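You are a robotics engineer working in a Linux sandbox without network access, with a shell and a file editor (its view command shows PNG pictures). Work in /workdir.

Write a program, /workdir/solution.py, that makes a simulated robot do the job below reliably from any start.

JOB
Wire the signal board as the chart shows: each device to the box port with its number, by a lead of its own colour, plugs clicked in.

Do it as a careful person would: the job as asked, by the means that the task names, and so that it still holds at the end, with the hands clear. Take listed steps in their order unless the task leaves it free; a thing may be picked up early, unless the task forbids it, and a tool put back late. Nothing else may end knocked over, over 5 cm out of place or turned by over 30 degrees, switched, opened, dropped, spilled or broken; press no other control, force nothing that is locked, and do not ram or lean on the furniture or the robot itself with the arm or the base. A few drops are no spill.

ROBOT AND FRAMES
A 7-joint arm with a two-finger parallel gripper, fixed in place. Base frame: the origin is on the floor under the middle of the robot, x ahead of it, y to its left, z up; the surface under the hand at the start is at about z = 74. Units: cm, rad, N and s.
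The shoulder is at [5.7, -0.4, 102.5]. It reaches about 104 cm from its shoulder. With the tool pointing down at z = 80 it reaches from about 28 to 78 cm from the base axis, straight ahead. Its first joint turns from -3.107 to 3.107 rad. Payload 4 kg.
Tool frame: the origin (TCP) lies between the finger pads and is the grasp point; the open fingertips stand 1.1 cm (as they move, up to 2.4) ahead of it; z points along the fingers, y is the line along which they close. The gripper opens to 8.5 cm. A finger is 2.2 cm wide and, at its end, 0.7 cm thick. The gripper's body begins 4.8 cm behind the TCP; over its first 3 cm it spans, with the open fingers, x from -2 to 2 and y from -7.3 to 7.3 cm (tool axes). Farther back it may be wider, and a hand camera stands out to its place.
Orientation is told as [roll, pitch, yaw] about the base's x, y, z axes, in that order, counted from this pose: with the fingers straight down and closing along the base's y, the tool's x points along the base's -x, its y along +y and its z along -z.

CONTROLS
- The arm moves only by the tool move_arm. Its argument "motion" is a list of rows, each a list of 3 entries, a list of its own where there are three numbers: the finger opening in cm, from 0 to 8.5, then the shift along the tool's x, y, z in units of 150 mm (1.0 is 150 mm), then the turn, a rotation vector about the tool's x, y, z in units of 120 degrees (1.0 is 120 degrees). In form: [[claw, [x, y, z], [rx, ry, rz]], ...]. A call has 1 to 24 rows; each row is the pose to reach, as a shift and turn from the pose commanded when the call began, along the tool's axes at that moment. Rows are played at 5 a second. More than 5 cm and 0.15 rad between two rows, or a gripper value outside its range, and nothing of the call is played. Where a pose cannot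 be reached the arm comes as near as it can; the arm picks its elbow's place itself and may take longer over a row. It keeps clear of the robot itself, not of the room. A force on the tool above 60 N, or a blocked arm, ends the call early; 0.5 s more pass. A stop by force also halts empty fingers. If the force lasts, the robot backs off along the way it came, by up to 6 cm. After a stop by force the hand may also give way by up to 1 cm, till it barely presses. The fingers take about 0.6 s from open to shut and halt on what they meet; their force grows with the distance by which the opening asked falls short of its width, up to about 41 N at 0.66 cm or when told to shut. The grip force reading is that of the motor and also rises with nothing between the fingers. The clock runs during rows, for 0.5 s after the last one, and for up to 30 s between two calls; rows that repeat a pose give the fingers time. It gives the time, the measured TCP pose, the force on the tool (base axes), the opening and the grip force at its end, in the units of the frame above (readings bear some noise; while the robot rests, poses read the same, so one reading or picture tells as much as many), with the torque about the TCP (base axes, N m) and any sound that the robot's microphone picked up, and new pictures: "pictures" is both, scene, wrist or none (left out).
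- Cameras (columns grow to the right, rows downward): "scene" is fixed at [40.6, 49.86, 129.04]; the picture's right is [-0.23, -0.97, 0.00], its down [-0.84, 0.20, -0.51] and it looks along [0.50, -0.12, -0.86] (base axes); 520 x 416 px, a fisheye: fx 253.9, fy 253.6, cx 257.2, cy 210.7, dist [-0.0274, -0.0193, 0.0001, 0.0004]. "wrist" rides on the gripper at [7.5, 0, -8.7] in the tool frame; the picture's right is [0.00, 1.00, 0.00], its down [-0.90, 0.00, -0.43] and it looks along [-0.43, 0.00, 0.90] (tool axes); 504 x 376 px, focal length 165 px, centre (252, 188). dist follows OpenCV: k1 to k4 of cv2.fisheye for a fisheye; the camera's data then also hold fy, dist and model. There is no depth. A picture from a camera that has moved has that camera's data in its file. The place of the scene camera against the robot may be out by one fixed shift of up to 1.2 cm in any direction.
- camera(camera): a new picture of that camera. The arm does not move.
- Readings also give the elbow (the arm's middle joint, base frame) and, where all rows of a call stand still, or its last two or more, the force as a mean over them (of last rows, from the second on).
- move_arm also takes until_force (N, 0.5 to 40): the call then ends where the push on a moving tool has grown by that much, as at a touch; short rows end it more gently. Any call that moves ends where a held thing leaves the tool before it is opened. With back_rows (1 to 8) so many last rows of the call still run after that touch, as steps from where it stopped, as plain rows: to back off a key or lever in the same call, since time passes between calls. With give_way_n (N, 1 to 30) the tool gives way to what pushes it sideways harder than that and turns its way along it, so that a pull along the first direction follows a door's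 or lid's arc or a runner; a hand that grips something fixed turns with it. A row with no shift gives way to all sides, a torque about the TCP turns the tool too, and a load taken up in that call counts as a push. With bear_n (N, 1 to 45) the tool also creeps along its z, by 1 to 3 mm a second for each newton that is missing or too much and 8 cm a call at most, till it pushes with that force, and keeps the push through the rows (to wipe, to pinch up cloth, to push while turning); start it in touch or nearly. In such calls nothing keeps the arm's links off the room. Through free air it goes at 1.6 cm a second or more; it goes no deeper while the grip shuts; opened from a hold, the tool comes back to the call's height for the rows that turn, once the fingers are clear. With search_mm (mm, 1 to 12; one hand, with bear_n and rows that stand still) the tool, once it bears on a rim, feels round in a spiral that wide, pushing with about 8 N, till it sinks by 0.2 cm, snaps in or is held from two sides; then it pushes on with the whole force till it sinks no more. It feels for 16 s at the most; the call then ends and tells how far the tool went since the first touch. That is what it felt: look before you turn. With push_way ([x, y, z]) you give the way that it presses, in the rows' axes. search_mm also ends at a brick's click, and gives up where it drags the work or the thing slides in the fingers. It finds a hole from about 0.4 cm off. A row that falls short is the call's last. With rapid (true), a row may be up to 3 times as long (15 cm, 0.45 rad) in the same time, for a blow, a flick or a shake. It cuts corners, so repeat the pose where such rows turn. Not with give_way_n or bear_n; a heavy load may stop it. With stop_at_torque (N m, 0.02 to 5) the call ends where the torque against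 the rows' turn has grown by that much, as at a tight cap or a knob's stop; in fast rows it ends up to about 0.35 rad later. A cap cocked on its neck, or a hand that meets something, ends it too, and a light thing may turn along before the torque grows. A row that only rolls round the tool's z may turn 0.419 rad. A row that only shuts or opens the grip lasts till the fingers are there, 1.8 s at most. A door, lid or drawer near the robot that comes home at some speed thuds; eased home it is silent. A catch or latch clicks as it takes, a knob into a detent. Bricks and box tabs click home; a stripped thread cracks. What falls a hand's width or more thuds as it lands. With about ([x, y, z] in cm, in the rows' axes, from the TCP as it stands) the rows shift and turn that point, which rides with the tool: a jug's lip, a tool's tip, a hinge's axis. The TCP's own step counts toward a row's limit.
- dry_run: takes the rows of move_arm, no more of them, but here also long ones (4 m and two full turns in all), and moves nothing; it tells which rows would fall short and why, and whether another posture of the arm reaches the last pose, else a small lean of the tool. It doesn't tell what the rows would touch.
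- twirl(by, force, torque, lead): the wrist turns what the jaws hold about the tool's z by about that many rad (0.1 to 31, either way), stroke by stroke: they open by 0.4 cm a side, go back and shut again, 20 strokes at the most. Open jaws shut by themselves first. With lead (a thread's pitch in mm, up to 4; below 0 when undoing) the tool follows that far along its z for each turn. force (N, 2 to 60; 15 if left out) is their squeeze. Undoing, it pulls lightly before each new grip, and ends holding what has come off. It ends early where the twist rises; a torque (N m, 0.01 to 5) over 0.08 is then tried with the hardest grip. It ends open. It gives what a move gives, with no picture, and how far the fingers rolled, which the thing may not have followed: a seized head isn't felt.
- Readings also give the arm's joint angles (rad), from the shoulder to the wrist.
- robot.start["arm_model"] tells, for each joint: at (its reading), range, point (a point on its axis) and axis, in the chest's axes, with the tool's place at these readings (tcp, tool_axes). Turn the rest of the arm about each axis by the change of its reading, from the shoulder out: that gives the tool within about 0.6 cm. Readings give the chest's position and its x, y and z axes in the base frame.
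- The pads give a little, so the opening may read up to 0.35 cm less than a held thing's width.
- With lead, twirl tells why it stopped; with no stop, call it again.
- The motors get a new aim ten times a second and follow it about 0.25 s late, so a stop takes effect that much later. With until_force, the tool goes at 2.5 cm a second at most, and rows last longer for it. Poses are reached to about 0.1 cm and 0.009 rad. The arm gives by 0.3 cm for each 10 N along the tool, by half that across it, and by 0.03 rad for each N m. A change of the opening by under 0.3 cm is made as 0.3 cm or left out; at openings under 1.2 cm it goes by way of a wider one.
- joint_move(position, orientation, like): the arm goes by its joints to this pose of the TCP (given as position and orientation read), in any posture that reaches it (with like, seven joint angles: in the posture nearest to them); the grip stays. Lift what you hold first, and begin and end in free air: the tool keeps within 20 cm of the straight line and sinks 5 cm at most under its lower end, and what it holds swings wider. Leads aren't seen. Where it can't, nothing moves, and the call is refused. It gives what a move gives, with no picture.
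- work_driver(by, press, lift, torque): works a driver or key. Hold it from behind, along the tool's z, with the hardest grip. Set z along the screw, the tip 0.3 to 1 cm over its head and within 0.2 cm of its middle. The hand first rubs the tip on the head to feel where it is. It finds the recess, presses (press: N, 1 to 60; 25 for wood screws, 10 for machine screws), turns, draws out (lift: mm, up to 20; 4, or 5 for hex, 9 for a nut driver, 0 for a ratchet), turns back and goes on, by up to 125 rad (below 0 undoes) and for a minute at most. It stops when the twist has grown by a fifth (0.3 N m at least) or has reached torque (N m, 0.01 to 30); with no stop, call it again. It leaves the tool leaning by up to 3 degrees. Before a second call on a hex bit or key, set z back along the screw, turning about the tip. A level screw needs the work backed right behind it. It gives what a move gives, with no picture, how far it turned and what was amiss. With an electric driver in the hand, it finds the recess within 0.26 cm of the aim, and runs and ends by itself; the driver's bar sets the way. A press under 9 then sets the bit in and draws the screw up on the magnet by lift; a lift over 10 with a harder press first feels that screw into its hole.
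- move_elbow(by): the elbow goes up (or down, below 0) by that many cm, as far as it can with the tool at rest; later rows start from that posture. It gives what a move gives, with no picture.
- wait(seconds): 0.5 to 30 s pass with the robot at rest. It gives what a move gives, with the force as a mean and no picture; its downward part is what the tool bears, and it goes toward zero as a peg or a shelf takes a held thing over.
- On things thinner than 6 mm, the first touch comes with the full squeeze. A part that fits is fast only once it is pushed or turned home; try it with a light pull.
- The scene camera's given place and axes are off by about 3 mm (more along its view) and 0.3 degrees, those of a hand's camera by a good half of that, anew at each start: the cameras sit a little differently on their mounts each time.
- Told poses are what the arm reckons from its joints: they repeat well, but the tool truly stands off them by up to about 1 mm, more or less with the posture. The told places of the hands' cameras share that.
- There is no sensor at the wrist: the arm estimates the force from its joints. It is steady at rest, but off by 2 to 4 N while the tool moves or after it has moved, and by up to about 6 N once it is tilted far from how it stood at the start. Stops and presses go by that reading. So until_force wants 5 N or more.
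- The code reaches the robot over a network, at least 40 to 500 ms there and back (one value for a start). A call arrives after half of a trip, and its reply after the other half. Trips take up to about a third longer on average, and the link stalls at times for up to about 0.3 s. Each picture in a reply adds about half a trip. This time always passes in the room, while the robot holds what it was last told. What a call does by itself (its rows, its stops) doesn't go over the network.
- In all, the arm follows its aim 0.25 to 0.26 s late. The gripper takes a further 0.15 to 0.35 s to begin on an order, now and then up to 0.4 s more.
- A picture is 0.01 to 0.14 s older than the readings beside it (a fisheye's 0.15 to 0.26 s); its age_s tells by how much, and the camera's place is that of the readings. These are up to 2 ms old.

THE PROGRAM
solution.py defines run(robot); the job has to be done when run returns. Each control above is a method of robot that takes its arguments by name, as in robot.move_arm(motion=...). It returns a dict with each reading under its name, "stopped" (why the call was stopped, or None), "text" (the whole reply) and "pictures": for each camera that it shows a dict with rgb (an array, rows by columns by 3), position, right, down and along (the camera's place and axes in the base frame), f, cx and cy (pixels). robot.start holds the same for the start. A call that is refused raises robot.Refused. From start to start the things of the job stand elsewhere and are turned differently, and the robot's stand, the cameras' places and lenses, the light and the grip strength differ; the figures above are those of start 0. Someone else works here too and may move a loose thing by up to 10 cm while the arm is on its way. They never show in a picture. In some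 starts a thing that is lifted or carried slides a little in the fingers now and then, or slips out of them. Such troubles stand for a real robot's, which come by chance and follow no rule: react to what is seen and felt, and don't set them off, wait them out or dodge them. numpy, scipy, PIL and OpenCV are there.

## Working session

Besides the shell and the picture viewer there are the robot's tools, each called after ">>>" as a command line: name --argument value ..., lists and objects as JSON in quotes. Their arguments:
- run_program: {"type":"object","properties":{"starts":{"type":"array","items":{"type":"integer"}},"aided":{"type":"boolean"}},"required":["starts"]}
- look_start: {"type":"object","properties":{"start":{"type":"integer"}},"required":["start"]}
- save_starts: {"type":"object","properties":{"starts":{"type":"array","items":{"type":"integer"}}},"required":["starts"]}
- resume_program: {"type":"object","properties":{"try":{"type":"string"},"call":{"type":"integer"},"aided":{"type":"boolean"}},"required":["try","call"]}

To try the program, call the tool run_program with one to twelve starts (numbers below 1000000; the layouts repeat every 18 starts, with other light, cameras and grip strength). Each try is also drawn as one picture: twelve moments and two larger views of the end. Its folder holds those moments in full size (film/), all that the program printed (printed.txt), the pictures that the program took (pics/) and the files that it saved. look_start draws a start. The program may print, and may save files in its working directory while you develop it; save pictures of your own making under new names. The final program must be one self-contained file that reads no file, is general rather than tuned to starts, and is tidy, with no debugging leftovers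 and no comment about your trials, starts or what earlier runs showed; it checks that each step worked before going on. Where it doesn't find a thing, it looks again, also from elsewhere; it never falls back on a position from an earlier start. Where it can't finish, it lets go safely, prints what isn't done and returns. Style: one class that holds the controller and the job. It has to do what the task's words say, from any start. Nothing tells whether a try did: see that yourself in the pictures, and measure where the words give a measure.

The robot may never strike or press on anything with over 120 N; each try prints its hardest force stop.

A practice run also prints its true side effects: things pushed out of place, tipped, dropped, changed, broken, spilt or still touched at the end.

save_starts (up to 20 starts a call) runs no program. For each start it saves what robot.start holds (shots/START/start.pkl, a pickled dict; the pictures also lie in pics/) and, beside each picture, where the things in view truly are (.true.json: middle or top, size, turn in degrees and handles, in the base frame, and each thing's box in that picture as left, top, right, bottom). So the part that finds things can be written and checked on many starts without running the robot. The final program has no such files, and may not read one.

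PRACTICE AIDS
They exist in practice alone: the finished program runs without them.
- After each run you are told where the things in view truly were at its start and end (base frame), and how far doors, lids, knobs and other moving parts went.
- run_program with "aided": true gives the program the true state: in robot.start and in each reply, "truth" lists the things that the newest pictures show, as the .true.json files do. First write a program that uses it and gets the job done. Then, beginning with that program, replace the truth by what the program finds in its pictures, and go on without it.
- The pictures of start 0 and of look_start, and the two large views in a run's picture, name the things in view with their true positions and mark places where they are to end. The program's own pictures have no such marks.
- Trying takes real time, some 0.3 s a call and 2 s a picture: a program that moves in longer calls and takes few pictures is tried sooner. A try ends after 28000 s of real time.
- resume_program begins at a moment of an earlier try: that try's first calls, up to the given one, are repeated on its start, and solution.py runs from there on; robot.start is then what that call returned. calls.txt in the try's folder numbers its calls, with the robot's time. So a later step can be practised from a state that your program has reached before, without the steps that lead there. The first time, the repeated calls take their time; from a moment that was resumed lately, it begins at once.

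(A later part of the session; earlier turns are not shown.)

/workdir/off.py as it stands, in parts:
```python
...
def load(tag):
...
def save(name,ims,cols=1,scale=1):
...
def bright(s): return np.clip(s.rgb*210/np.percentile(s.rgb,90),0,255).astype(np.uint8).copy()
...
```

>>> run_program --starts '[84,85,86,87,88,89,90,91,92,93,94,95]' --aided true

```text
start 84: the program ran to its end; ended at 1602 s after 684 calls; force stops 0; side effects: none; picture: runs/074_start84/film.png
truly, at the start (base frame, cm): yellow lead middle [75.9, 27.1, 74.4]; yellow plug middle [71.9, 17.8, 74.8], turned 166.0 degrees; yellow plug middle [75.1, 17.1, 74.8], turned 165.0 degrees; blue lead middle [44.3, 35.1, 74.3]; blue plug middle [44.5, 25.1, 74.8], turned 57.0 degrees; blue plug middle [47.8, 25.7, 74.8], turned 163.0 degrees; yellow lead middle [76.3, 33.9, 74.3]; yellow plug middle [69.6, 26.5, 74.8], turned 1.0 degrees; yellow plug middle [72.2, 24.8, 74.8], turned 123.0 degrees; blue lead middle [55.7, 37.9, 74.3]; blue plug middle [58.4, 28.2, 74.8], turned 72.0 degrees; blue plug middle [61.5, 29.7, 74.8], turned 177.0 degrees; red lead middle [41.8, 2.2, 74.3]; red plug middle [41.6, 12.4, 74.8], turned -162.0 degrees; red plug middle [45.0, 11.8, 74.8], turned -35.0 degrees; blue lead middle [66.8, -34.8, 74.3]
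truly, at the end (base frame, cm): yellow lead middle [63.4, 12.1, 86.0]; yellow plug middle [65.3, 6.2, 79.6], turned 104.0 degrees; yellow plug middle [56.3, 10.4, 79.6], turned 17.0 degrees; blue lead middle [63.4, 14.7, 81.8]; blue plug middle [56.2, 14.6, 79.6], turned 87.0 degrees; blue plug middle [65.4, 18.8, 79.6], turned -47.0 degrees; yellow lead middle [64.0, 17.7, 84.5]; yellow plug middle [56.2, 18.8, 79.6], turned 115.0 degrees; yellow plug middle [65.3, 10.5, 79.6], turned -28.0 degrees; blue lead middle [61.9, 13.7, 82.7]; blue plug middle [56.2, 6.2, 79.6], turned 137.0 degrees; blue plug middle [65.3, 14.6, 79.6], turned -54.0 degrees; red lead middle [61.1, 6.5, 86.1]; red plug middle [56.3, 2.1, 79.6], turned -88.0 degrees; red plug middle [65.3, 2.0, 79.6], turned -101.0 degrees; blue lead middle [63.5, -9.8, 84.8]
Every device is wired to its port.

start 85: the program ran to its end; ended at 1984 s after 846 calls; force stops 0; side effects: none; picture: runs/074_start85/film.png
truly, at the start (base frame, cm): yellow lead middle [58.4, 38.3, 75.0]; yellow plug middle [60.6, 28.8, 74.8], turned -165.0 degrees; yellow plug middle [63.8, 29.6, 74.8], turned -167.0 degrees; blue lead middle [33.4, 47.2, 74.3]; blue plug middle [35.4, 37.4, 74.8], turned 68.0 degrees; blue plug middle [38.6, 38.6, 74.8], turned 173.0 degrees; yellow lead middle [62.1, 51.6, 74.3]; yellow plug middle [63.6, 41.6, 74.8], turned 128.0 degrees; yellow plug middle [66.8, 42.6, 74.8], turned 177.0 degrees; blue lead middle [56.0, 47.0, 74.3]; blue plug middle [54.4, 37.0, 74.8], turned 60.0 degrees; blue plug middle [57.8, 37.1, 74.8], turned 175.0 degrees; red lead middle [34.0, -2.3, 74.3]; red plug middle [32.3, 7.7, 74.8], turned -152.0 degrees; red plug middle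 [35.7, 7.7, 74.8], turned -26.0 degrees; blue lead middle [56.6, -23.1, 74.3]
truly, at the end (base frame, cm): yellow lead middle [48.4, 2.4, 82.8]; yellow plug middle [55.3, 3.7, 79.6], turned -75.0 degrees; yellow plug middle [46.3, -4.7, 79.6], turned -103.0 degrees; blue lead middle [54.0, 25.0, 82.2]; blue plug middle [46.2, 24.6, 79.6], turned 90.0 degrees; blue plug middle [55.4, 28.7, 79.6], turned -45.0 degrees; yellow lead middle [54.2, 27.4, 86.6]; yellow plug middle [46.3, 28.8, 79.6], turned 147.0 degrees; yellow plug middle [55.3, 20.4, 79.6], turned -72.0 degrees; blue lead middle [51.1, 20.7, 82.0]; blue plug middle [55.3, 24.7, 79.6], turned -143.0 degrees; blue plug middle [46.3, 16.2, 79.6], turned 163.0 degrees; red lead middle [51.1, 8.4, 82.5]; red plug middle [55.3, 12.0, 79.6], turned -37.0 degrees; red plug middle [46.3, 12.1, 79.6], turned 142.0 degrees; blue lead middle [54.1, 6.1, 87.0]
Every device is wired to its port.

start 86: the program ran to its end; ended at 1930 s after 833 calls; force stops 0; side effects: none; picture: runs/074_start86/film.png
truly, at the start (base frame, cm): yellow lead middle [65.8, 33.3, 74.3]; yellow plug middle [69.3, 24.2, 74.8], turned 109.0 degrees; yellow plug middle [72.4, 25.5, 74.8], turned -171.0 degrees; blue lead middle [41.5, 46.1, 74.3]; blue plug middle [43.5, 36.2, 74.8], turned 68.0 degrees; blue plug middle [46.7, 37.4, 74.8], turned 173.0 degrees; yellow lead middle [74.9, 42.9, 74.3]; yellow plug middle [69.3, 34.4, 74.8], turned -17.0 degrees; yellow plug middle [72.4, 33.1, 74.8], turned 133.0 degrees; blue lead middle [51.9, 41.5, 74.3]; blue plug middle [51.1, 31.5, 74.8], turned 52.0 degrees; blue plug middle [54.5, 31.8, 74.8], turned 157.0 degrees; red lead middle [42.5,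 -1.8, 74.3]; red plug middle [37.8, 6.7, 74.8], turned -112.0 degrees; red plug middle [40.8, 8.3, 74.8], turned -15.0 degrees; blue lead middle [68.1, -16.0, 74.4]
truly, at the end (base frame, cm): yellow lead middle [58.9, 22.6, 85.6]; yellow plug middle [51.2, 23.8, 79.6], turned 143.0 degrees; yellow plug middle [60.3, 15.4, 79.6], turned -40.0 degrees; blue lead middle [58.7, 20.0, 81.9]; blue plug middle [51.2, 19.6, 79.6], turned 87.0 degrees; blue plug middle [60.4, 23.7, 79.6], turned -44.0 degrees; yellow lead middle [58.4, 16.9, 86.4]; yellow plug middle [51.2, 15.4, 79.6], turned 150.0 degrees; yellow plug middle [60.3, 11.2, 79.6], turned -42.0 degrees; blue lead middle [55.1, 19.3, 84.7]; blue plug middle [51.2, 11.2, 79.6], turned 137.0 degrees; blue plug middle [60.3, 19.5, 79.6], turned -80.0 degrees; red lead middle [57.8, 10.6, 85.4]; red plug middle [51.3, 7.1, 79.6], turned -88.0 degrees; red plug middle [60.3, 7.0, 79.6], turned -152.0 degrees; blue lead middle [59.9, 1.4, 85.7]
Every device is wired to its port.

start 87: the program ran to its end; ended at 1690 s after 798 calls; force stops 0; side effects: none; picture: runs/074_start87/film.png
truly, at the start (base frame, cm): yellow lead middle [77.0, 38.5, 74.3]; yellow plug middle [75.3, 28.5, 74.8], turned 100.0 degrees; yellow plug middle [78.7, 28.5, 74.8], turned 161.0 degrees; blue lead middle [61.4, 40.4, 74.3]; blue plug middle [56.8, 31.5, 74.8], turned 29.0 degrees; blue plug middle [60.0, 30.5, 74.8], turned 134.0 degrees; yellow lead middle [82.9, 28.7, 74.3]; yellow plug middle [80.5, 18.9, 74.8], turned 105.0 degrees; yellow plug middle [83.8, 18.6, 74.8], turned 155.0 degrees; blue lead middle [69.7, 40.7, 74.3]; blue plug middle [67.3, 30.9, 74.8], turned 43.0 degrees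; blue plug middle [70.7, 30.6, 74.8], turned 148.0 degrees; red lead middle [52.5, 4.0, 74.3]; red plug middle [53.4, 14.1, 74.8], turned -167.0 degrees; red plug middle [56.7, 13.2, 74.8], turned -41.0 degrees; blue lead middle [76.9, -36.5, 74.3]
truly, at the end (base frame, cm): yellow lead middle [74.3, 11.4, 84.4]; yellow plug middle [66.3, 10.4, 79.6], turned 146.0 degrees; yellow plug middle [75.3, 6.1, 79.6], turned -38.0 degrees; blue lead middle [73.9, 16.4, 81.9]; blue plug middle [66.3, 14.6, 79.6], turned 100.0 degrees; blue plug middle [75.3, 18.8, 79.6], turned -34.0 degrees; yellow lead middle [69.7, 0.0, 85.0]; yellow plug middle [75.3, -2.2, 79.6], turned -132.0 degrees; yellow plug middle [66.2, -6.4, 79.6], turned -84.0 degrees; blue lead middle [74.6, 9.1, 82.7]; blue plug middle [66.2, 6.2, 79.6], turned -131.0 degrees; blue plug middle [75.3, 14.6, 79.6], turned -68.0 degrees; red lead middle [71.0, 6.5, 85.7]; red plug middle [66.2, 2.0, 79.6], turned -92.0 degrees; red plug middle [75.3, 2.0, 79.6], turned -150.0 degrees; blue lead middle [73.8, -3.4, 87.0]
Every device is wired to its port.

start 88: the program ran to its end; ended at 2283 s after 1020 calls; force stops 0; side effects: none; picture: runs/074_start88/film.png
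truly, at the start (base frame, cm): yellow lead middle [62.0, 43.5, 74.3]; yellow plug middle [60.3, 33.6, 74.8], turned 100.0 degrees; yellow plug middle [63.7, 33.6, 74.8], turned 161.0 degrees; blue plug middle [43.6, 33.9, 74.8], turned 74.0 degrees; blue plug middle [46.6, 35.5, 74.8], turned 180.0 degrees; yellow lead middle [73.8, 41.5, 74.3]; yellow plug middle [70.8, 31.9, 74.8], turned 102.0 degrees; yellow plug middle [74.2, 31.4, 74.8], turned 152.0 degrees; blue lead middle [51.7, 42.1, 74.3]; blue plug middle [51.3, 32.0, 74.8], turned 54.0 degrees; blue plug middle [54.6, 32.5, 74.8], turned 159.0 degrees; red lead middle [39.7, -1.5, 74.3]; red plug middle [37.4, 8.1, 74.8], turned -135.0 degrees; red plug middle [40.8, 8.2, 74.8], turned -72.0 degrees; blue lead middle [62.0, -29.5, 74.3]; blue plug middle [60.3, -19.6, 74.8], turned -80.0 degrees
truly, at the end (base frame, cm): yellow lead middle [58.4, 16.8, 86.7]; yellow plug middle [51.2, 15.4, 79.6], turned 152.0 degrees; yellow plug middle [60.3, 11.2, 79.6], turned -55.0 degrees; blue lead middle [58.8, 20.2, 81.8]; blue plug middle [51.2, 19.6, 79.6], turned 91.0 degrees; blue plug middle [60.3, 23.8, 79.6], turned 8.0 degrees; yellow lead middle [58.8, 3.5, 84.1]; yellow plug middle [51.2, -1.4, 79.6], turned 117.0 degrees; yellow plug middle [60.3, 2.8, 79.6], turned -78.0 degrees; blue lead middle [56.2, 19.2, 83.5]; blue plug middle [51.2, 11.2, 79.6], turned 135.0 degrees; blue plug middle [60.3, 19.6, 79.6], turned -85.0 degrees; red lead middle [55.8, 4.2, 81.6]; red plug middle [51.3, 7.1, 79.6], turned -89.0 degrees; red plug middle [60.3, 7.0, 79.6], turned -68.0 degrees; blue lead middle [58.9, 0.8, 87.3]
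Every device is wired to its port.

start 89: the program ran to its end; ended at 1800 s after 859 calls; force stops 0; side effects: none; picture: runs/074_start89/film.png
truly, at the start (base frame, cm): yellow lead middle [72.0, 38.5, 74.3]; yellow plug middle [70.3, 28.5, 74.8], turned 100.0 degrees; yellow plug middle [73.7, 28.5, 74.8], turned 161.0 degrees; blue lead middle [50.2, 36.4, 74.3]; blue plug middle [49.6, 26.4, 74.8], turned 53.0 degrees; blue plug middle [53.0, 26.8, 74.8], turned 158.0 degrees; yellow lead middle [85.2, 31.8, 74.3]; yellow plug middle [90.1, 22.9, 74.8], turned 148.0 degrees; yellow plug middle [92.8, 25.0, 74.8], turned -162.0 degrees; blue lead middle [62.4, 37.1, 74.3]; blue plug middle [62.2, 27.1, 74.8], turned 55.0 degrees; blue plug middle [65.5, 27.5, 74.8], turned 160.0 degrees; red lead middle [52.7, -11.1, 74.3]; red plug middle [49.2, -1.7, 74.8], turned -146.0 degrees; red plug middle [52.5, -0.9, 74.8], turned -7.0 degrees; blue lead middle [75.3, -26.2, 74.3]
truly, at the end (base frame, cm): yellow lead middle [68.7, 17.0, 87.3]; yellow plug middle [61.2, 18.8, 79.6], turned 146.0 degrees; yellow plug middle [70.3, 10.4, 79.6], turned -92.0 degrees; blue lead middle [67.4, 19.4, 81.3]; blue plug middle [61.3, 14.5, 79.6], turned 93.0 degrees; blue plug middle [70.3, 18.8, 79.7], turned -52.0 degrees; yellow lead middle [68.3, 11.7, 86.9]; yellow plug middle [61.2, 10.4, 79.6], turned 145.0 degrees; yellow plug middle [70.3, 6.2, 79.6], turned -54.0 degrees; blue lead middle [65.3, 13.3, 81.6]; blue plug middle [61.2, 6.2, 79.6], turned 126.0 degrees; blue plug middle [70.3, 14.6, 79.6], turned -48.0 degrees; red lead middle [65.7, 6.4, 86.0]; red plug middle [61.2, 2.0, 79.6], turned -91.0 degrees; red plug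 middle [70.3, 2.0, 79.6], turned -114.0 degrees; blue lead middle [69.0, -3.5, 87.1]
Every device is wired to its port.

start 90: the program ran to its end; ended at 1918 s after 937 calls; force stops 0; side effects: none; picture: runs/074_start90/film.png
truly, at the start (base frame, cm): yellow lead middle [69.1, 34.3, 74.3]; yellow plug middle [68.3, 24.2, 74.8], turned 111.0 degrees; yellow plug middle [71.7, 24.6, 74.8], turned 153.0 degrees; blue lead middle [43.0, 41.1, 74.3]; blue plug middle [38.2, 32.3, 74.8], turned 28.0 degrees; blue plug middle [41.4, 31.2, 74.8], turned 133.0 degrees; yellow lead middle [71.3, 43.4, 74.5]; yellow plug middle [70.0, 33.3, 74.8], turned -7.0 degrees; yellow plug middle [73.7, 33.5, 74.8], turned 5.0 degrees; blue lead middle [49.6, 42.2, 74.3]; blue plug middle [48.5, 32.2, 74.8], turned 50.0 degrees; blue plug middle [51.8, 32.4, 74.8], turned 155.0 degrees; red lead middle [40.3, 2.4, 74.3]; red plug middle [37.0, 12.0, 74.8], turned -144.0 degrees; red plug middle [40.4, 12.5, 74.8], turned -17.0 degrees; blue lead middle [70.0, -22.1, 74.3]
truly, at the end (base frame, cm): yellow lead middle [58.7, 22.0, 87.1]; yellow plug middle [60.3, 15.5, 79.6], turned 100.0 degrees; yellow plug middle [51.2, 23.8, 79.6], turned -16.0 degrees; blue lead middle [56.3, 25.0, 81.5]; blue plug middle [51.2, 19.6, 79.6], turned 103.0 degrees; blue plug middle [60.3, 23.8, 79.6], turned -58.0 degrees; yellow lead middle [58.8, 14.9, 83.8]; yellow plug middle [51.3, 15.4, 79.6], turned -19.0 degrees; yellow plug middle [60.3, 11.2, 79.6], turned 155.0 degrees; blue lead middle [54.5, 19.2, 82.8]; blue plug middle [51.2, 11.2, 79.6], turned 139.0 degrees; blue plug middle [60.3, 19.6, 79.6], turned 3.0 degrees; red lead middle [55.9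, 11.8, 85.6]; red plug middle [51.3, 7.1, 79.6], turned -91.0 degrees; red plug middle [60.3, 7.0, 79.6], turned -103.0 degrees; blue lead middle [58.8, 1.6, 86.8]
Every device is wired to its port.

start 91: the program ran to its end; ended at 1481 s after 710 calls; force stops 0; side effects: none; picture: runs/074_start91/film.png
truly, at the start (base frame, cm): yellow lead middle [62.1, 52.5, 74.3]; yellow plug middle [60.5, 42.5, 74.8], turned 110.0 degrees; yellow plug middle [63.9, 42.6, 74.8], turned 160.0 degrees; blue lead middle [40.1, 52.4, 74.3]; blue plug middle [37.8, 42.6, 74.8], turned 43.0 degrees; blue plug middle [41.2, 42.4, 74.8], turned 148.0 degrees; yellow lead middle [73.6, 54.6, 74.3]; yellow plug middle [72.8, 44.6, 74.8], turned 115.0 degrees; yellow plug middle [76.1, 44.9, 74.8], turned 164.0 degrees; blue lead middle [53.0, 56.3, 74.3]; blue plug middle [52.6, 46.2, 74.8], turned 54.0 degrees; blue plug middle [56.0, 46.7, 74.8], turned 159.0 degrees; red lead middle [37.6, 11.8, 74.3]; red plug middle [36.4, 21.9, 74.8], turned -156.0 degrees; red plug middle [39.8, 21.7, 74.8], turned -29.0 degrees; blue lead middle [62.6, -19.8, 74.3]
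truly, at the end (base frame, cm): yellow lead middle [58.4, 26.8, 86.8]; yellow plug middle [51.3, 25.4, 79.6], turned 159.0 degrees; yellow plug middle [60.3, 21.1, 79.6], turned -54.0 degrees; blue lead middle [56.1, 34.9, 81.5]; blue plug middle [51.2, 29.6, 79.6], turned 93.0 degrees; blue plug middle [60.3, 33.8, 79.6], turned -41.0 degrees; yellow lead middle [58.7, 13.5, 84.7]; yellow plug middle [51.2, 8.6, 79.6], turned 140.0 degrees; yellow plug middle [60.3, 12.8, 79.6], turned -42.0 degrees; blue lead middle [56.3, 23.3, 83.6]; blue plug middle [51.2, 21.2, 79.6], turned 136.0 degrees; blue plug middle [60.3, 29.5, 79.6], turned -53.0 degrees; red lead middle [57.4, 21.5, 86.2]; red plug middle [60.3, 17.0, 79.6], turned -45.0 degrees; red plug middle [51.3, 17.1, 79.6], turned 148.0 degrees; blue lead middle [58.3, 11.4, 86.0]
Every device is wired to its port.

start 92: the program ran to its end; ended at 1485 s after 708 calls; force stops 0; side effects: none; picture: runs/074_start92/film.png
truly, at the start (base frame, cm): yellow lead middle [62.5, 38.3, 74.3]; yellow plug middle [60.3, 28.5, 74.8], turned 107.0 degrees; yellow plug middle [63.7, 28.3, 74.8], turned 156.0 degrees; blue lead middle [40.4, 38.8, 74.3]; blue plug middle [40.6, 28.8, 74.8], turned 57.0 degrees; blue plug middle [43.9, 29.4, 74.8], turned 162.0 degrees; yellow lead middle [67.5, 42.0, 74.3]; yellow plug middle [67.8, 31.9, 74.8], turned 121.0 degrees; yellow plug middle [71.1, 32.5, 74.8], turned 170.0 degrees; blue lead middle [55.6, 36.5, 74.3]; blue plug middle [53.3, 26.7, 74.8], turned 43.0 degrees; blue plug middle [56.7, 26.5, 74.8], turned 148.0 degrees; red lead middle [37.2, -5.5, 74.3]; red plug middle [36.9, 4.7, 74.8], turned -161.0 degrees; red plug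 middle [40.2, 4.2, 74.8], turned -34.0 degrees; blue lead middle [62.0, -34.6, 74.3]
truly, at the end (base frame, cm): yellow lead middle [58.2, 11.6, 87.0]; yellow plug middle [51.2, 10.3, 79.6], turned 140.0 degrees; yellow plug middle [60.3, 6.2, 79.6], turned -51.0 degrees; blue lead middle [58.6, 18.0, 81.8]; blue plug middle [51.3, 14.7, 79.6], turned 87.0 degrees; blue plug middle [60.3, 18.8, 79.6], turned -44.0 degrees; yellow lead middle [58.8, -1.8, 84.6]; yellow plug middle [51.2, -6.4, 79.6], turned 123.0 degrees; yellow plug middle [60.3, -2.3, 79.6], turned -63.0 degrees; blue lead middle [55.5, 13.3, 81.5]; blue plug middle [51.2, 6.2, 79.6], turned 117.0 degrees; blue plug middle [60.3, 14.6, 79.6], turned -72.0 degrees; red lead middle [56.1, 6.5, 86.0]; red plug middle [51.3, 2.1, 79.6], turned -93.0 degrees; red plug middle [60.2, 2.0, 79.6], turned -136.0 degrees; blue lead middle [58.5, -3.8, 85.4]
Every device is wired to its port.

start 93: the program ran to its end; ended at 3324 s after 1622 calls; force stops 0; side effects: none; picture: runs/074_start93/film.png
truly, at the start (base frame, cm): yellow lead middle [70.6, 40.0, 75.1]; yellow plug middle [70.6, 30.0, 74.8], turned 35.0 degrees; yellow plug middle [73.8, 31.1, 74.8], turned -166.0 degrees; blue lead middle [43.1, 37.5, 74.3]; blue plug middle [37.4, 29.3, 74.8], turned 21.0 degrees; blue plug middle [40.4, 27.8, 74.8], turned 127.0 degrees; yellow lead middle [69.2, 47.4, 74.3]; yellow plug middle [66.1, 37.7, 74.8], turned 86.0 degrees; yellow plug middle [69.4, 37.2, 74.8], turned 161.0 degrees; blue lead middle [60.2, 46.7, 74.3]; blue plug middle [55.1, 38.1, 74.8], turned 26.0 degrees; blue plug middle [58.3, 36.9, 74.8], turned 131.0 degrees; red lead middle [41.7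, 8.0, 74.3]; red plug middle [37.5, 17.1, 74.8], turned -146.0 degrees; red plug middle [40.8, 18.1, 74.8], turned -34.0 degrees; blue lead middle [64.3, -15.5, 74.3]
truly, at the end (base frame, cm): yellow lead middle [58.4, -3.8, 83.0]; yellow plug middle [60.3, 3.5, 79.6], turned -133.0 degrees; yellow plug middle [51.2, -4.9, 79.6], turned -123.0 degrees; blue lead middle [55.8, 29.4, 80.1]; blue plug middle [51.3, 24.6, 79.6], turned -178.0 degrees; blue plug middle [60.3, 28.8, 79.6], turned -38.0 degrees; yellow lead middle [58.7, 27.7, 85.2]; yellow plug middle [51.2, 28.8, 79.6], turned 149.0 degrees; yellow plug middle [60.3, 20.5, 79.6], turned -88.0 degrees; blue lead middle [53.5, 21.8, 80.4]; blue plug middle [51.1, 16.1, 79.6], turned -64.0 degrees; blue plug middle [60.3, 24.6, 79.6], turned -1.0 degrees; red lead middle [57.5, 15.8, 83.6]; red plug middle [60.3, 11.9, 79.6], turned -46.0 degrees; red plug middle [51.2, 11.9, 79.6], turned 144.0 degrees; blue lead middle [55.0, 1.5, 82.6]
Every device is wired to its port.

start 94: the program ran to its end; ended at 1837 s after 776 calls; force stops 0; side effects: none; picture: runs/074_start94/film.png
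truly, at the start (base frame, cm): yellow lead middle [57.0, 43.5, 74.3]; yellow plug middle [55.3, 33.5, 74.8], turned 100.0 degrees; yellow plug middle [58.7, 33.5, 74.8], turned 161.0 degrees; blue lead middle [34.0, 33.6, 74.3]; blue plug middle [31.5, 23.8, 74.8], turned 42.0 degrees; blue plug middle [34.9, 23.6, 74.8], turned 147.0 degrees; yellow lead middle [69.9, 31.9, 74.3]; yellow plug middle [65.4, 22.8, 74.8], turned 93.0 degrees; yellow plug middle [68.7, 21.8, 74.8], turned 143.0 degrees; blue lead middle [49.9, 42.5, 74.3]; blue plug middle [48.5, 32.5, 74.8], turned 48.0 degrees; blue plug middle [51.9, 32.6, 74.8], turned 153.0 degrees; red lead middle [35.4, 5.5, 74.3]; red plug middle [34.0, 15.6, 74.8], turned -155.0 degrees; red plug middle [37.4, 15.4, 74.8], turned -29.0 degrees; blue lead middle [62.4, -22.6, 74.3]
truly, at the end (base frame, cm): yellow lead middle [49.7, 16.6, 84.8]; yellow plug middle [46.2, 23.8, 79.6], turned 144.0 degrees; yellow plug middle [55.3, 15.5, 79.6], turned -83.0 degrees; blue lead middle [51.1, 24.9, 80.7]; blue plug middle [46.3, 19.7, 79.6], turned 97.0 degrees; blue plug middle [55.3, 23.8, 79.6], turned -51.0 degrees; yellow lead middle [53.4, 16.8, 86.6]; yellow plug middle [46.3, 15.4, 79.6], turned 139.0 degrees; yellow plug middle [55.3, 11.2, 79.6], turned -49.0 degrees; blue lead middle [51.9, 17.7, 82.1]; blue plug middle [46.2, 11.2, 79.6], turned 116.0 degrees; blue plug middle [55.3, 19.6, 79.6], turned -36.0 degrees; red lead middle [50.7, 11.3, 86.5]; red plug middle [46.2, 7.0, 79.6], turned -94.0 degrees; red plug middle [55.3, 7.1, 79.6], turned -74.0 degrees; blue lead middle [54.1, 1.7, 86.5]
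Every device is wired to its port.

start 95: the program ran to its end; ended at 1624 s after 720 calls; force stops 0; side effects: none; picture: runs/074_start95/film.png
truly, at the start (base frame, cm): yellow lead middle [75.9, 39.8, 74.3]; yellow plug middle [76.4, 29.7, 74.8], turned 119.0 degrees; yellow plug middle [79.7, 30.4, 74.8], turned 163.0 degrees; blue lead middle [55.4, 44.6, 74.3]; blue plug middle [48.9, 36.9, 74.8], turned 16.0 degrees; blue plug middle [51.8, 35.2, 74.8], turned 121.0 degrees; yellow lead middle [72.7, 47.6, 74.5]; yellow plug middle [73.2, 37.6, 74.8], turned -168.0 degrees; yellow plug middle [76.6, 38.2, 74.8], turned -160.0 degrees; blue lead middle [62.6, 51.0, 74.3]; blue plug middle [64.1, 41.0, 74.8], turned 65.0 degrees; blue plug middle [67.3, 42.1, 74.8], turned 170.0 degrees; red lead middle [52.5, 7.0, 74.3]; red plug middle [48.9, 16.4, 74.8], turned -130.0 degrees; red plug middle [52.2, 17.1, 74.8], turned -14.0 degrees; blue lead middle [72.5, -23.0, 74.3]
truly, at the end (base frame, cm): yellow lead middle [68.1, 7.7, 82.1]; yellow plug middle [70.3, 7.8, 79.6], turned 146.0 degrees; yellow plug middle [61.2, 3.6, 79.6], turned 47.0 degrees; blue lead middle [66.8, 29.7, 81.5]; blue plug middle [61.2, 24.7, 79.6], turned 77.0 degrees; blue plug middle [70.3, 28.8, 79.6], turned -52.0 degrees; yellow lead middle [68.8, 21.9, 85.2]; yellow plug middle [61.3, 20.4, 79.6], turned 106.0 degrees; yellow plug middle [70.3, 16.2, 79.6], turned -67.0 degrees; blue lead middle [65.0, 24.0, 82.6]; blue plug middle [61.2, 16.2, 79.6], turned 141.0 degrees; blue plug middle [70.3, 24.6, 79.6], turned -70.0 degrees; red lead middle [66.0, 16.6, 86.0]; red plug middle [61.3, 12.1, 79.6], turned -90.0 degrees; red plug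 middle [70.3, 12.0, 79.6], turned -94.0 degrees; blue lead middle [68.9, 6.0, 87.3]
Every device is wired to its port.
```

```bash
cd /workdir; python3 sm.py 074 | cut -c1-700
```

```text
== start 84 
 w0@27/61s pick h+0 d1:1/2 B(-9.3 13 h117 p-17)crude set B(-10.3 15 h115 p-14) p0:2/3 
 w1@97/226s pick e h+2 d3:1/3 B(-8.2 -7 h-173 p-14) e p1:3/3 
 w2@159/372s pick(crude) MET !fingers met something beside plug#25 set h-2 d0:1/3 B(-6.8 22 h96 p-6) p2:2/3 
 w3@244/579s pick(crude) !fingers did not close on plug alone#36 e set h+2 d2:1/2 B(-9.8 11 h139 p-9) p3:1/2 
 w4@326/775s pick h+1 d4:1/3 B(-10.6 7 h-153 p-22) p4:1/3 
 w5@380/902s e pick h+3 d6:1/2 B(-7.5 -19 h178 p-8) p5:1/3 
 w6@433/1034s pick(crude) e h+1 d8:1/3 B(-7.9 -26 h172 p-25) p6:2/3 
 w7@490/1168s pick h+4 d5:1/4 B(-8.2 -9 h150 p0)crude set B(-10.0 -2 h102 p0) p7:1/3 
 w8@562/1342s pick(crude) MET !fingers met something beside plug#73 set h+1 d7:1/3 B(-7.5 -9 h-139 p-26) SLIP !t tool; commanded pose is now measured one#89 B(-8.6 -4 h177 p-34) p8:1/3 looked #97 END 18
== start 85 
 w0@26/60s pick h+2 d1:1/2 B(-10.9 9 h142 p-22) p0:2/3 
 w1@81/197s pick(crude) !fingers did not close on plug alone#17 MET !fingers met something beside plug#19 set h+2 x d3:16/2 B(-5.9 2 h-172 p-26)crude set B(-8.1 10 h134 p-36) p1:2/2 
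 w2@242/570s pick(crude) set h+1 d0:1/3 B(-8.3 4 h-177 p-37) p2:2/2 
 w3@315/750s pick e h-3 d2:1/4 B(-5.9 -2 h179 p-9)crude set B(-7.9 9 h121 p-28) p3:1/2 
 w4@386/926s pick h+1 d4:1/2 B(-7.4 -11 h179 p-13) p4:3/3 
 w5@448/1076s pick e h+1 d6:1/2 B(-9.3 -16 h168 p-31) p5:2/2 
 w6@503/1207s pick drawn e h-0 d8:1/2 B(-14.6 -11 h-168 p0) p6:3/8 NOCLICK slid -0.26/5 NOCLICK slid -0.26/5 NOCLICK slid -0.28/5 NOCLICK slid -0.48/5 NOCLICK !plug did not click in#78 set TURN ('port', 5) [-90. -10.] #78 play failed: [58.01  7.29 83.12] [ 0.02  1.33 -0.2   0.43 -0.01  2.05 -0.31] ['out of reach, approached as far play failed: [58.07  7.28 83.61] [ 0.01  1.32 -0.2   0.45 -0.01  2.04 -0.31] ['out of reach, approached as far B(-9.4 -17 h163 p-22) p6:1/2 
 w7@694/1632s pick h+0 d5:4/3 B(-7.4 -15 h-177 p-37) p7:3/3 
 w8@761/1793s pick(crude) set e h+1 d7:1/2 B(-6.8 -21 h177 p-6) p8:1/3 looked #101 END 18
== start 86 
 w0@26/64s pick h+2 d1:1/3 B(-11.7 5 h158 p-21) p0:2/4 
 w1@83/207s pick e h+0 d3:1/2 B(-9.0 -3 h168 p-25) p1:1/3 
 w2@137/344s pick e h+2 d0:1/2 B(-6.6 13 h122 p-41) e e !there is no way to socket#28 set B(-9.0 17 h111 p-12) p2:2/3 
 w3@223/558s pick(crude) set h+0 d2:1/3 B(-7.4 9 h138 p-31) p3:2/3 
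 w4@296/737s pick h+2 d4:1/3 B:none#63 unseen bend 1.0 #63 HEARD pop call 373 h+1 d4:1/2 B(-16.3 6 h-148 p16)crude set B(-11.0 -4 h-95 p7)crude set B(-14.5 2 h-121 p-23) e p4:8/3 
 w5@462/1098s pick h+0 d6:1/2 e B(-8.0 -17 h160 p-38) p5:8/8 NOCLICK slid -0.09 p5:3/5 NOCLICK slid -0.26/4 
 w6@569/1344s pick h+3 d8:1/3 B(-8.4 -24 h170 p-10) !plug slipped out of fingers#88 SLIP B(-5.8 -24 h176 p-11) p6:8/3 
 w7@653/1529s pick(crude) pick h?#97 h-1 x d5:3/6 B(-10.7 -17 h-157 p-32) p7:8/3 
 w8@765/1774s pick h-0 d7:1/2 B(-6.4 -22 h-177 p-7) p8:1/3 looked #112 END 18
== start 87 
 w0@27/55s pick(crude) across #11 set h+1 d1:1/3 B(-10.3 14 h120 p-21) e p0:2/3 
 w1@102/223s pick(crude) set h+1 d3:1/3 B(-7.3 -7 h-169 p-41) x p1:2/4 
 w2@206/429s pick h+1 d0:1/3 B(-8.6 16 h142 p-32) e p2:2/4 
 w3@265/555s pick(crude) set h+0 d2:1/3 B(-5.7 -2 h-179 p-23)crude set B(-10.4 15 h112 p-13) p3:2/4 
 w4@356/756s pick h-0 d4:1/3 B(-10.7 13 h164 p-22) e p4:2/3 
 w5@414/876s pick(crude) e drawn e e drawn e across #62 set h+0 d6:1/3 B(-11.1 -1 h-154 p-25) e p5:2/3 
 w6@532/1131s pick(crude) drawn set h-0 d8:1/3 B(-13.7 -12 h-155 p-23) p6:1/3 
 w7@620/1312s pick(crude) set h+1 d5:1/8 B(-8.3 -13 h173 p-36) p7:1/3 
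 w8@698/1487s pick pick(crude) set h-2 e d7:3/6 B(-7.8 -13 h-125 p-21) p8:1/3 looked #108 END 18
== start 88 
 w0@26/61s pick h-1 d1:1/2 B(-9.7 5 h154 p-28) x x slid -0.09 p0:3/5 NOCLICK slid -0.0 p0:8(s-0.26)/3 
 w1@184/393s pick h+0 d3:3/2 B(-9.1 -8 h-166 p-33) x x slid 0.0 x slid -0.23/5 NOCLICK slid -0.1 x slid -0.18 p1:1(s-0.4)/5 NOCLICK !plug did not click in#20 set TURN ('port', 0) [-90. -35.] #20 play failed: [62.29 22.43 82.93] [ 0.15  1.47  0.14  0.09 -0.66  2.06 -0.9 ] ['out of reach, approached as far play failed: [62.37 22.22 83.41] [ 0.15  1.47  0.13  0.09 -0.66  2.07 -0.9 ] ['out of reach, approached as far B:none#22 unseen bend -1.0 #22 HEARD pop call 405 h+0 d3:1/2 B(-6.5 -5 h145 p-40) p1:3/8 NOCLICK slid -0.19 p1:5/5 NOCLICK slid -0.0 p1:1/3 
 w2@491/1040s pick e h+2 d0:1/2 B(-8.7 10 h167 p-37) p2:3/6 
 w3@555/1202s pick(crude) set h+1 d2:1/2 B(-8.8 7 h140 p-30) p3:2/2 
 w4@627/1377s pick h+1 d4:1/2 B(-10.0 12 h167 p-24) e p4:3/3 
 w5@688/1524s pick(crude) set h+1 d6:1/2 B(-8.5 -17 h166 p-34) p5:2/2 
 w6@758/1692s pick h+1 d8:1/2 B(-13.1 -22 h161 p-11) p6:2/3 
 w7@814/1826s pick set set e h+0 d5:1/2 B(-8.3 -12 h167 p-35) p7:2/3 
 w8@907/2043s pick(crude) set h+2 d7:7/3 B(-7.6 -9 h-139 p-30) SLIP !t tool; commanded pose is now measured one#84 B(-8.9 -8 h-144 p-31) e p8:2/3 looked #92 END 18
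== start 89 
 w0@26/53s pick h+2 d1:1/3 B(-15.2 5 h168 p7) x p0:9/8 NOCLICK slid -0.17 p0:1/5 NOCLICK slid -0.26/5 NOCLICK slid -0.21/5 NOCLICK slid 0.23 p0:3/5 NOCLICK !plug did not click in#14 set B:none#18 unseen bend -1.0 #18 HEARD pop call 202 h+1 d1:1/3 B(-7.0 2 h105 p-35) p0:1/6 
 w1@246/498s pick e h-2 d3:3/3 B(-7.3 0 h139 p-30) p1:2/3 
 w2@309/630s pick(crude) set e h+1 d0:1/2 B(-7.6 8 h173 p-37) p2:2/3 
 w3@383/792s pick(crude) e set h+0 d2:1/4 B(-8.7 1 h166 p-34) p3:1/3 
 w4@455/956s pick h+0 d4:1/3 B(-9.5 7 h-141 p-24) p4:2/3 
 w5@512/1075s pick h+1 d6:1/3 B(-10.0 -14 h154 p-28) p5:2/3 
 w6@568/1192s pick(crude) set h+3 e d8:1/4 B(-9.7 -25 h170 p0) p6:1/3 
 w7@643/1360s pick(crude) set set h+0 d5:1/5 B(-8.4 -12 h169 p-36) p7:2/6 
 w8@739/1576s pick pick(crude) set set h+0 d7:6/4 B(-0.9 -22 h-156 p-27) p8:1/3 looked #101 END 18
== start 90 
 w0@27/58s pick h+1 d1:1/2 B:none#32 unseen bend -1.0 #32 HEARD pop call 101 h+0 d1:1/3 B(-7.6 2 h160 p-34) x p0:1/2 
 w1@163/325s pick pick h-1 d3:1/2 B(-9.6 -2 h83 p-50) p1:1/3 
 w2@243/492s pick(crude) e drawn drawn MET !fingers met something beside plug#65 h-3 d0:1/2 B(-8.8 13 h151 p-24) p2:1/2 
 w3@344/710s pick(crude) e set h-0 h-4 d2:1/2 B(-6.2 7 h153 p-39)crude set B(-9.0 11 h127 p-16) p3:1/3 
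 w4@431/900s pick h+2 d4:1/2 B:none#106 B(-20.0   2.3 -3.0 h-157 p-59) HEARD pop call 507 h+1 d4:4/2 B(-9.3 8 h-144 p-24) p4:1/3 
 w5@552/1130s e pick h+4 d6:1/2 e B:none#133 unseen bend -1.0 #133 HEARD pop call 628 h-0 d6:1/2 B(-15.8 -15 h166 p8) x p5:9/4 
 w6@718/1458s pick(crude) pick h+0 d8:1/2 B(-8.7 -9 h-152 p-30) p6:4/3 
 w7@783/1598s pick(crude) set e h+1 d5:1/2 B(-7.3 -17 h172 p-42) p7:1/2 
 w8@852/1750s pick(crude) set h+0 d7:1/3 B(-1.6 -21 h-153 p-22) p8:1/3 looked #175 END 18
== start 91 
 w0@26/52s pick across #11 set h+0 d1:3/3 B(-8.8 7 h139 p-27) x p0:2/3 
 w1@129/264s pick(crude) e set h+1 d3:1/2 B(-6.7 5 h135 p-33)crude set B(-8.9 6 h117 p-19) p1:1/3 
 w2@215/442s pick h+1 d0:1/6 B(-8.7 12 h157 p-27) p2:1/3 
 w3@276/580s pick(crude) set h+1 d2:1/3 B(-8.4 7 h144 p-28) p3:1/3 
 w4@347/728s pick h+1 d4:1/3 B(-8.3 -8 h170 p-37) p4:2/3 
 w5@403/843s pick(crude) across #52 set h+0 d6:1/3 B(-7.9 -15 h153 p-38) p5:2/3 
 w6@478/1012s pick(crude) e pick e h+0 d8:1/3 B(-10.5 -24 h165 p-13) p6:2/3 
 w7@543/1146s pick MET !fingers met something beside plug#70 h-0 d5:1/3 B(-6.6 -11 h-169 p-28)crude set B(-9.3 -2 h140 p-26) p7:2/2 
 w8@623/1315s pick(crude) set h+1 d7:1/3 B(-8.5 -10 h-154 p-35) p8:2/3 looked #92 END 18
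== start 92 
 w0@26/53s pick h+1 d1:1/2 B(-9.1 6 h148 p-27) p0:1/6 
 w1@80/174s pick h+1 d3:1/3 B(-7.4 2 h126 p-27) p1:1/3 
 w2@134/293s pick h+1 d0:1/2 B(-8.3 12 h156 p-34) p2:3/4 
 w3@194/425s pick(crude) set h+1 x d2:1/3 B(-8.3 7 h140 p-30) p3:2/3 
 w4@292/621s pick h-0 d4:1/2 e B(-15.3 10 h177 p1)crude set B(-9.4 -5 h-104 p0) p4:1/4 
 w5@362/769s e pick(crude) set h-2 d6:1/2 B(-7.8 -17 h156 p-36) p5:1/3 
 w6@432/922s pick h+2 d8:1/2 B(-8.0 -26 h170 p-9) p6:1/3 
 w7@484/1035s pick(crude) pick(crude) set set h+0 d5:3/4 B(-6.6 -12 h172 p-43) p7:1/3 
 w8@604/1283s pick(crude) set set h-0 d7:1/2 B(-6.6 -19 h171 p-17) p8:3/3 looked #101 END 18
== start 93 
 w0@26/54s pick h+0 d1:1/3 B(-8.9 8 h140 p-27) p0:1/3 
 w1@78/173s pick(crude) set h+0 d3:1/2 B(-8.5 -3 h169 p-29) p1:1/3 
 w2@147/320s pick(crude) e set e h+0 d0:1/3 B(-8.5 11 h159 p-35) p2:1/3 
 w3@219/478s pick(crude) set e MET !fingers met something beside plug#38 h?#41 h?#42 x x slid -0.28/5 NOCLICK slid -0.28/3 B:none#62 unseen bend 1.0 #62 HEARD pop call 409 h?#63 h?#64 d2:1/2 B:none#76 unseen bend 1.0 #76 HEARD pop call 461 e h+4 h+3 d2:1/2 B:none#98 unseen bend 1.0 #98 HEARD pop call 526 h+0 d2:1/3 B:none#113 B( -0.0  -4.4  5.9 h  63 p-85) MET !fingers met something beside plug#113 B:none#127 B( -1.8   1.8  6.9 h -82 p-74) HEARD pop call 610 h?#128 h+3 d2:1/8 NOCLICK slid -0.05 d2:3/5 NOCLICK slid -0.22/5 NOCLICK slid 0.28 x slid -0.23/5 NOCLICK !plug did not click in#129 across #129 set TURN ('device', 3) [140. 230.] #129 
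 w4@721/1447s pick h+2 d4:1/2 B(-9.5 -8 h170 p-31) p4:2/3 
 w5@784/1580s pick e h+2 d6:1/2 B(-10.5 -18 h172 p-10) p5:1/3 
 w6@839/1697s pick(crude) across #146 set MET !fingers met something beside plug#149 MET !fingers met something beside plug#151 SLIP !plug slipped out of fingers#153 h+8 d8:2/4 B:none#159 unseen bend -1.0 #159 HEARD pop call 933 h+8 d8:1/3 e B(-4.6 -21 h-66 p-40) !fingers did not close on plug alone#164 B(-4.6 -20 h-76 p-29)crude set B(-7.5 -19 h-88 p-22) p6:1/3 
 w7@1002/2041s pick(crude) pick h+1 d5:1/2 B(-7.8 -11 h160 p-40) p7:3/3 
 w8@1067/2184s pick MET !fingers met something beside plug#180 h+1 d7:1/3 B(-9.8 -7 h103 p-22) p8:1(s0.25)/3 pick e h+0 d2:1/8 NOCLICK slid -0.21/5 NOCLICK slid -0.22/5 NOCLICK slid -0.22/5 NOCLICK slid -0.18 d2:1(s-0.35)/5 NOCLICK !plug did not click in#201 across #201 set TURN ('device', 1) [160. 235.] #201 e h+0 d2:6/8 NOCLICK slid -0.24/5 NOCLICK slid -0.02 d2:1/5 NOCLICK slid -0.2/5 NOCLICK slid -0.2 d2:1/5 NOCLICK !plug did not click in#207 across #207 set TURN ('port', 1) [155. 220.] #207 h?#213 h?#214 d2:1/8 NOCLICK slid -0.21/5 NOCLICK slid 0.37 x slid -0.23/5 NOCLICK slid -0.23/5 NOCLICK !plug did not click in#214 across #214 set TURN ('device', 3) [140. 220.] #214 e h-2 d2:3/6 B:n
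== start 94 
 w0@26/62s pick h+0 d1:1/2 B(-9.1 12 h121 p-26) p0:2/2 
 w1@79/196s pick h+0 d3:1/3 B(-8.9 -4 h170 p-34) p1:2/3 
 w2@135/335s pick(crude) set h+1 d0:1/2 B(-6.8 12 h155 p-36) p2:3/3 
 w3@212/528s pick(crude) set h+1 d2:1/4 B(-8.2 -0 h169 p-36) p3:2/2 
 w4@286/719s pick e h+0 d4:1/2 B(-8.9 8 h-151 p-36) p4:8/3 
 w5@359/890s e pick h+3 d6:1/2 B(-10.0 -17 h173 p-31) p5:2/2 
 w6@414/1026s pick e h+2 d8:1/2 B(-11.3 -25 h170 p-11) p6:8/3 
 w7@484/1189s pick h+2 d5:1/2 B(-10.0 -10 h175 p-24) x p7:18/8 NOCLICK slid -0.43/5 NOCLICK slid -0.09 p7:5/3 
 w8@641/1542s pick(crude) set e h+1 d7:3/5 B(-6.3 -21 h177 p-11)crude set B(-8.4 -18 h162 p-6)crude set B(-9.1 -11 h118 p-23) p8:8/3 looked #83 END 18
== start 95 e 
 w0@27/61s pick(crude) across #11 set h+0 d1:1/6 B(-10.7 11 h130 p-18) p0:2/3 
 w1@104/243s pick(crude) set h+0 d3:1/2 B(-7.1 -4 h172 p-42) p1:1/3 
 w2@177/411s pick h+2 d0:1/3 B(-6.7 13 h150 p-40) p2:3/3 
 w3@238/551s pick(crude) drawn across #41 set h-0 d2:1/3 B(-9.4 9 h124 p-21) p3:2/3 
 w4@331/772s pick h+1 d4:1/3 B(-11.2 8 h-156 p-24) p4:2/3 
 w5@388/898s pick(crude) e across #56 e set h-3 d6:1/2 B(-8.0 -14 h156 p-34) x p5:2/2 
 w6@488/1122s pick h+0 d8:1/3 B(-9.0 -25 h167 p-9) p6:1/3 
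 w7@542/1242s pick(crude) set h+1 d5:1/3 B(-7.1 -12 h171 p-41) p7:1/3 
 w8@616/1410s pick(crude) set drawn h+1 d7:1/3 B(-8.4 -6 h-155 p-32) p8:2/3 looked #98 END 18
```

```bash
cd /workdir; cat zs.py; python3 zs.py 074; ls runs/074_start89; sed -n 8,32p runs/074_start89/log.txt | cut -c1-230; sed -n 8,52p runs/074_start88/log.txt | grep -v measured| cut -c1-230
```

```text
from off import *
# zs.py run: first time each seated plug is seen raised
for d in sorted(glob.glob('runs/%s_start*'%sys.argv[1]),key=lambda d:int(d.split('start')[1])):
    j,shots,D=load(d[5:]); last={}; out=[]
    for k,s in enumerate(shots):
        for t in s.truth or []:
            if 'plug' not in t['name']: continue
            b=j.to_board(np.array(t['centre']))
            for row in('device','port'):
                for n in range(9):
                    if length((b-j.socket_local((row,n)))[:2])<0.4 and 1.3<b[2]<2.3:
                        z=t['centre'][2]; key=row[0]+str(n)
                        if key in last and abs(z-last[key][0])>0.06 or key not in last and z>79.68: out.append('%s %.2f(#%s->#%d t%d)'%(key,z,last.get(key,(0,'-'))[1],k,s.time))
                        last[key]=(z,k)
    print(d[5:],' '.join(out))
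074_start84 
074_start85 
074_start86 
074_start87 
074_start88 
074_start89 p0 79.70(#-->#22 t502)
074_start90 
074_start91 
074_start92 
074_start93 
074_start94 
074_start95 
calls.txt
ck_w0.pkl
ck_w1.pkl
ck_w2.pkl
ck_w3.pkl
ck_w4.pkl
ck_w5.pkl
ck_w6.pkl
ck_w7.pkl
ck_w8.pkl
dump.pkl
film
film.png
log.txt
pics
printed.txt
solution.py
[   72   60] closing #11
[   73   61] grip 1.56 29.6 [-0.58  0.08  1.88] [0.64 0.   0.76] 0.49 [-84.09  49.9    0.17] #11
[   75   62] insertion ('device', 1) 90.0 0.56 #11
[   88   81] HANGS 0.9 [ 1.75 -1.5 ] [-10.7   4.6   2.5] #12
[   91   84] hanging #12
[  105   97] PECKS ('device', 1) 0.09 [-0.31] [0. 0.] 6 #12
[  109  102] PUSH True -0.51/8 -0.70/14 -1.11/14 [ 0.03 -0.02] [ 0.04 -0.04] #12
[  126  117] measured [-15.22   5.2    1.09] [168.47   7.85] 0.82 #14
[  126  117] FREE END [-10.7   4.6] (array([-15.22,   5.2 ,   1.09]), array([168.47,   7.85]), True) | unseen bend -1.0 #14
[  132  121] closing #14
[  133  123] grip 1.56 30.1 [-0.04 -0.05  1.98] [-0.91  0.    0.41] 0.29 [-11.78 -31.8    0.  ] #14
[  135  125] insertion ('port', 0) -90.0 0.19 #14
[  182  192] pecks -0.19 [-0.0, 0.01, -0.04, 0.0, -0.01, 0.02, 0.01, 0.02, -0.11, -0.01, 0.02] 6 #14
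[  223  236] PECKS ('port', 0) -0.18 [0.03, 0.01, -0.02, 0.01, 0.02, 0.0, 0.01, 0.03, -0.26] [0.5 0. ] 11 #14
[  239  259] PUSH False -0.29/8 -0.43/16 -0.44/18 -0.45/20 -0.45/19 -0.47/18 -0.47/20 -0.57/21 [ 0.06 -0.26] [ 0.04 -0.37] #14
[  255  278] SLID [ 3.4 -0.   0. ] -0.17 #14
[  258  282] PECKS ('port', 0) -0.19 [-0.19] [0. 0.] 6 #14
[  267  291] PUSH False -0.28/7 -0.38/16 -0.39/18 -0.43/20 -0.43/20 [ 0.07 -0.27] [ 0.05 -0.24] #14
[  283  311] SLID [-2.4   2.41  0.  ] -0.26 #14
[  292  319] PUSH False -0.34/7 -0.47/15 -0.48/18 -0.52/20 -0.52/20 [ 0.05 -0.28] [ 0.   -0.26] #14
[  308  336] SLID [-3.4  0.   0. ] -0.21 #14
[  317  343] PUSH False -0.37/7 -0.45/15 -0.45/19 -0.49/20 -0.50/22 [ 0.04 -0.28] [ 0.   -0.26] #14
[  333  358] SLID [2.41 2.4  0.  ] 0.23 #14
[  342  370] PECKS ('port', 0) -0.12 [0.29, 0.28, -0.25] [0.25 0.  ] 6 #14
[  351  378] PUSH False -0.34/7 -0.49/14 -0.52/18 -0.57/18 -0.57/19 [ 0.04 -0.15] [ 0.04 -0.16] #14
[   82   71] closing #11
[   83   72] grip 1.56 37.0 [-0.55  0.04  1.92] [0.65 0.   0.76] 0.17 [-62.72  49.79   0.57] #11
[   85   74] insertion ('device', 1) 90.0 0.43 #11
[   98   92] HANGS 0.9 [-1.  0.] [-10.7   7.6   2.5] #12
[  101   95] hanging #12
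[  118  118] PECKS ('device', 1) 0.02 [-0.44] [0. 0.] 6 #12
[  121  122] PUSH True -0.50/8 -1.08/10 [0.02 0.05] [-0.  0.] #12
[  140  140] FREE END [-10.7   7.6] (array([-9.73,  4.84,  1.56]), array([154.95, -28.  ]), True) | unseen bend -1.0 #14
[  148  144] closing #14
[  150  147] grip 1.52 36.7 [ 0.27 -0.04  2.16] [-0.91 -0.    0.41] 1.32 [-30.97   4.7  -13.18] #14
[  151  149] insertion ('port', 0) -90.0 0.36 #14
[  200  209] pecks -0.07 [0.32, 0.35, 0.0, 0.3, 0.3, -0.07, -0.06, 0.29, -0.09, 0.24, 0.2] 6 #14
[  291  308] pecks -0.21 [0.3, 0.3, -0.0, 0.4, 0.36, 0.01, 0.33, 0.27, -0.02, 0.32, 0.32, -0.01, 0.01, 0.4, 0.34, 0.03, 0.07, -0.05, -0.02, -0.03, -0.02] 11 #14
[  306  324] SLID [3.4 0.  0. ] -0.09 #14
[  316  333] PECKS ('port', 0) 0.13 [-0.06, -0.04, -0.4] [0.25 0.  ] 6 #14
[  326  340] PUSH False -0.37/11 -0.37/18 -0.38/19 -0.40/19 -0.40/20 [ 0.09 -0.14] [ 0.09 -0.25] #14
[  343  359] SLID [-2.41  2.4   0.  ] -0.0 #14
[  371  388] PECKS ('port', 0) -0.26 [-0.0, -0.03, 0.01, 0.01, 0.01, 0.0, 0.01, -0.34] [-0.5  0. ] 6 #14
[  377  395] PUSH True -0.49/7 -0.65/15 -1.08/13 [-0.03  0.16] [-0.02  0.16] #14
[  393  408] CHECKPOINT w1 call 184
[  393  410] insertion ('device', 3) 140.0 1.27 #14
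[  397  414] chosen blue [-0.01 25.69 -3.2 ] -80.0 True -1.0 #15
[  417  429] closing #17
[  419  431] grip 1.56 36.9 [-0.48  0.05  1.98] [0.75 0.01 0.67] 1.65 [-82.88  41.83   0.17] #17
[  421  434] insertion ('device', 3) 140.0 1.46 #17
[  435  453] HANGS 0.96 [0.5 0. ] [-10.7  -8.8   2.5] #18
[  435  453] hanging #18
[  458  482] PECKS ('device', 3) 0.09 [-0.04, -0.01, -0.31] [0.25 0.  ] 6 #18
[  462  486] PUSH True -0.51/6 -1.08/8 [ 0.15 -0.06] [ 0.12 -0.07] #18
[  482  499] FREE END [-10.7  -8.8] (array([-9.12, -8.42,  1.68]), array([-166.52,  -33.46]), True) | unseen bend -1.0 #20
[  489  502] closing #20
[  491  503] grip 1.56 37.3 [ 0.51 -0.05  2.1 ] [-0.8  0.   0.6] 1.99 [13.38 -3.5  -0.11] #20
[  492  504] insertion ('port', 1) -90.0 0.46 #20
[  540  559] pecks -0.13 [0.18, 0.29, -0.02, 0.31, 0.26, -0.07, 0.27, 0.23, -0.12, 0.26, 0.21] 6 #20
[  631  694] pecks -0.24 [0.28, 0.26, -0.09, 0.25, 0.27, -0.11, 0.1, 0.24, -0.08, 0.22, 0.26, -0.08, -0.08, 0.22, 0.34, -0.1, -0.08, -0.09, -0.1, -0.11, -0.09] 11 #20
[  647  714] SLID [3.4 0.  0. ] 0.0 #20
[  684  774] pecks -0.34 [0.02, -0.02, -0.0, -0.08, -0.08, -0.0, -0.01, 0.07, -0.03, 0.02, 0.07] 6 #20
[  700  802] SLID [-2.41  2.4   0.  ] -0.23 #20
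[  709  821] PUSH False -0.42/7 -0.72/13 -0.82/18 -0.86/20 -0.87/21 [-0.04  0.1 ] [0. 0.] #20
[  725  855] SLID [-3.4 -0.   0. ] -0.1 #20
[  763  912] pecks -0.39 [-0.08, -0.07, -0.03, -0.07, -0.01, -0.01, -0.01, 0.0, -0.03, -0.01, 0.01] 6 #20
```

```bash
cd /workdir; python3 sm.py 074 93 | grep "w8@" | cut -c600-; python3 - <<'E'
from off import *
j,shots,D=load('074_start93')
ims=[]
for k in (36,38,40,41,63,77,98,113,128,200,206,213):
    im=bright(shots[k])[:270,70:434].copy(); cv2.putText(im,'#%d'%k,(4,18),0,0.6,(255,0,255),2); ims.append(im)
save('s',ims,4,0.95)
E
```

```text
CLICK !plug did not click in#214 across #214 set TURN ('device', 3) [140. 220.] #214 e h-2 d2:3/6 B:none#222 unseen bend -1.0 #222 HEARD pop call 1553 h?#223 h+2 d2:1/3 B(-7.9 5 h-128 p-26) p3:5/6 e looked #232 END 18
```

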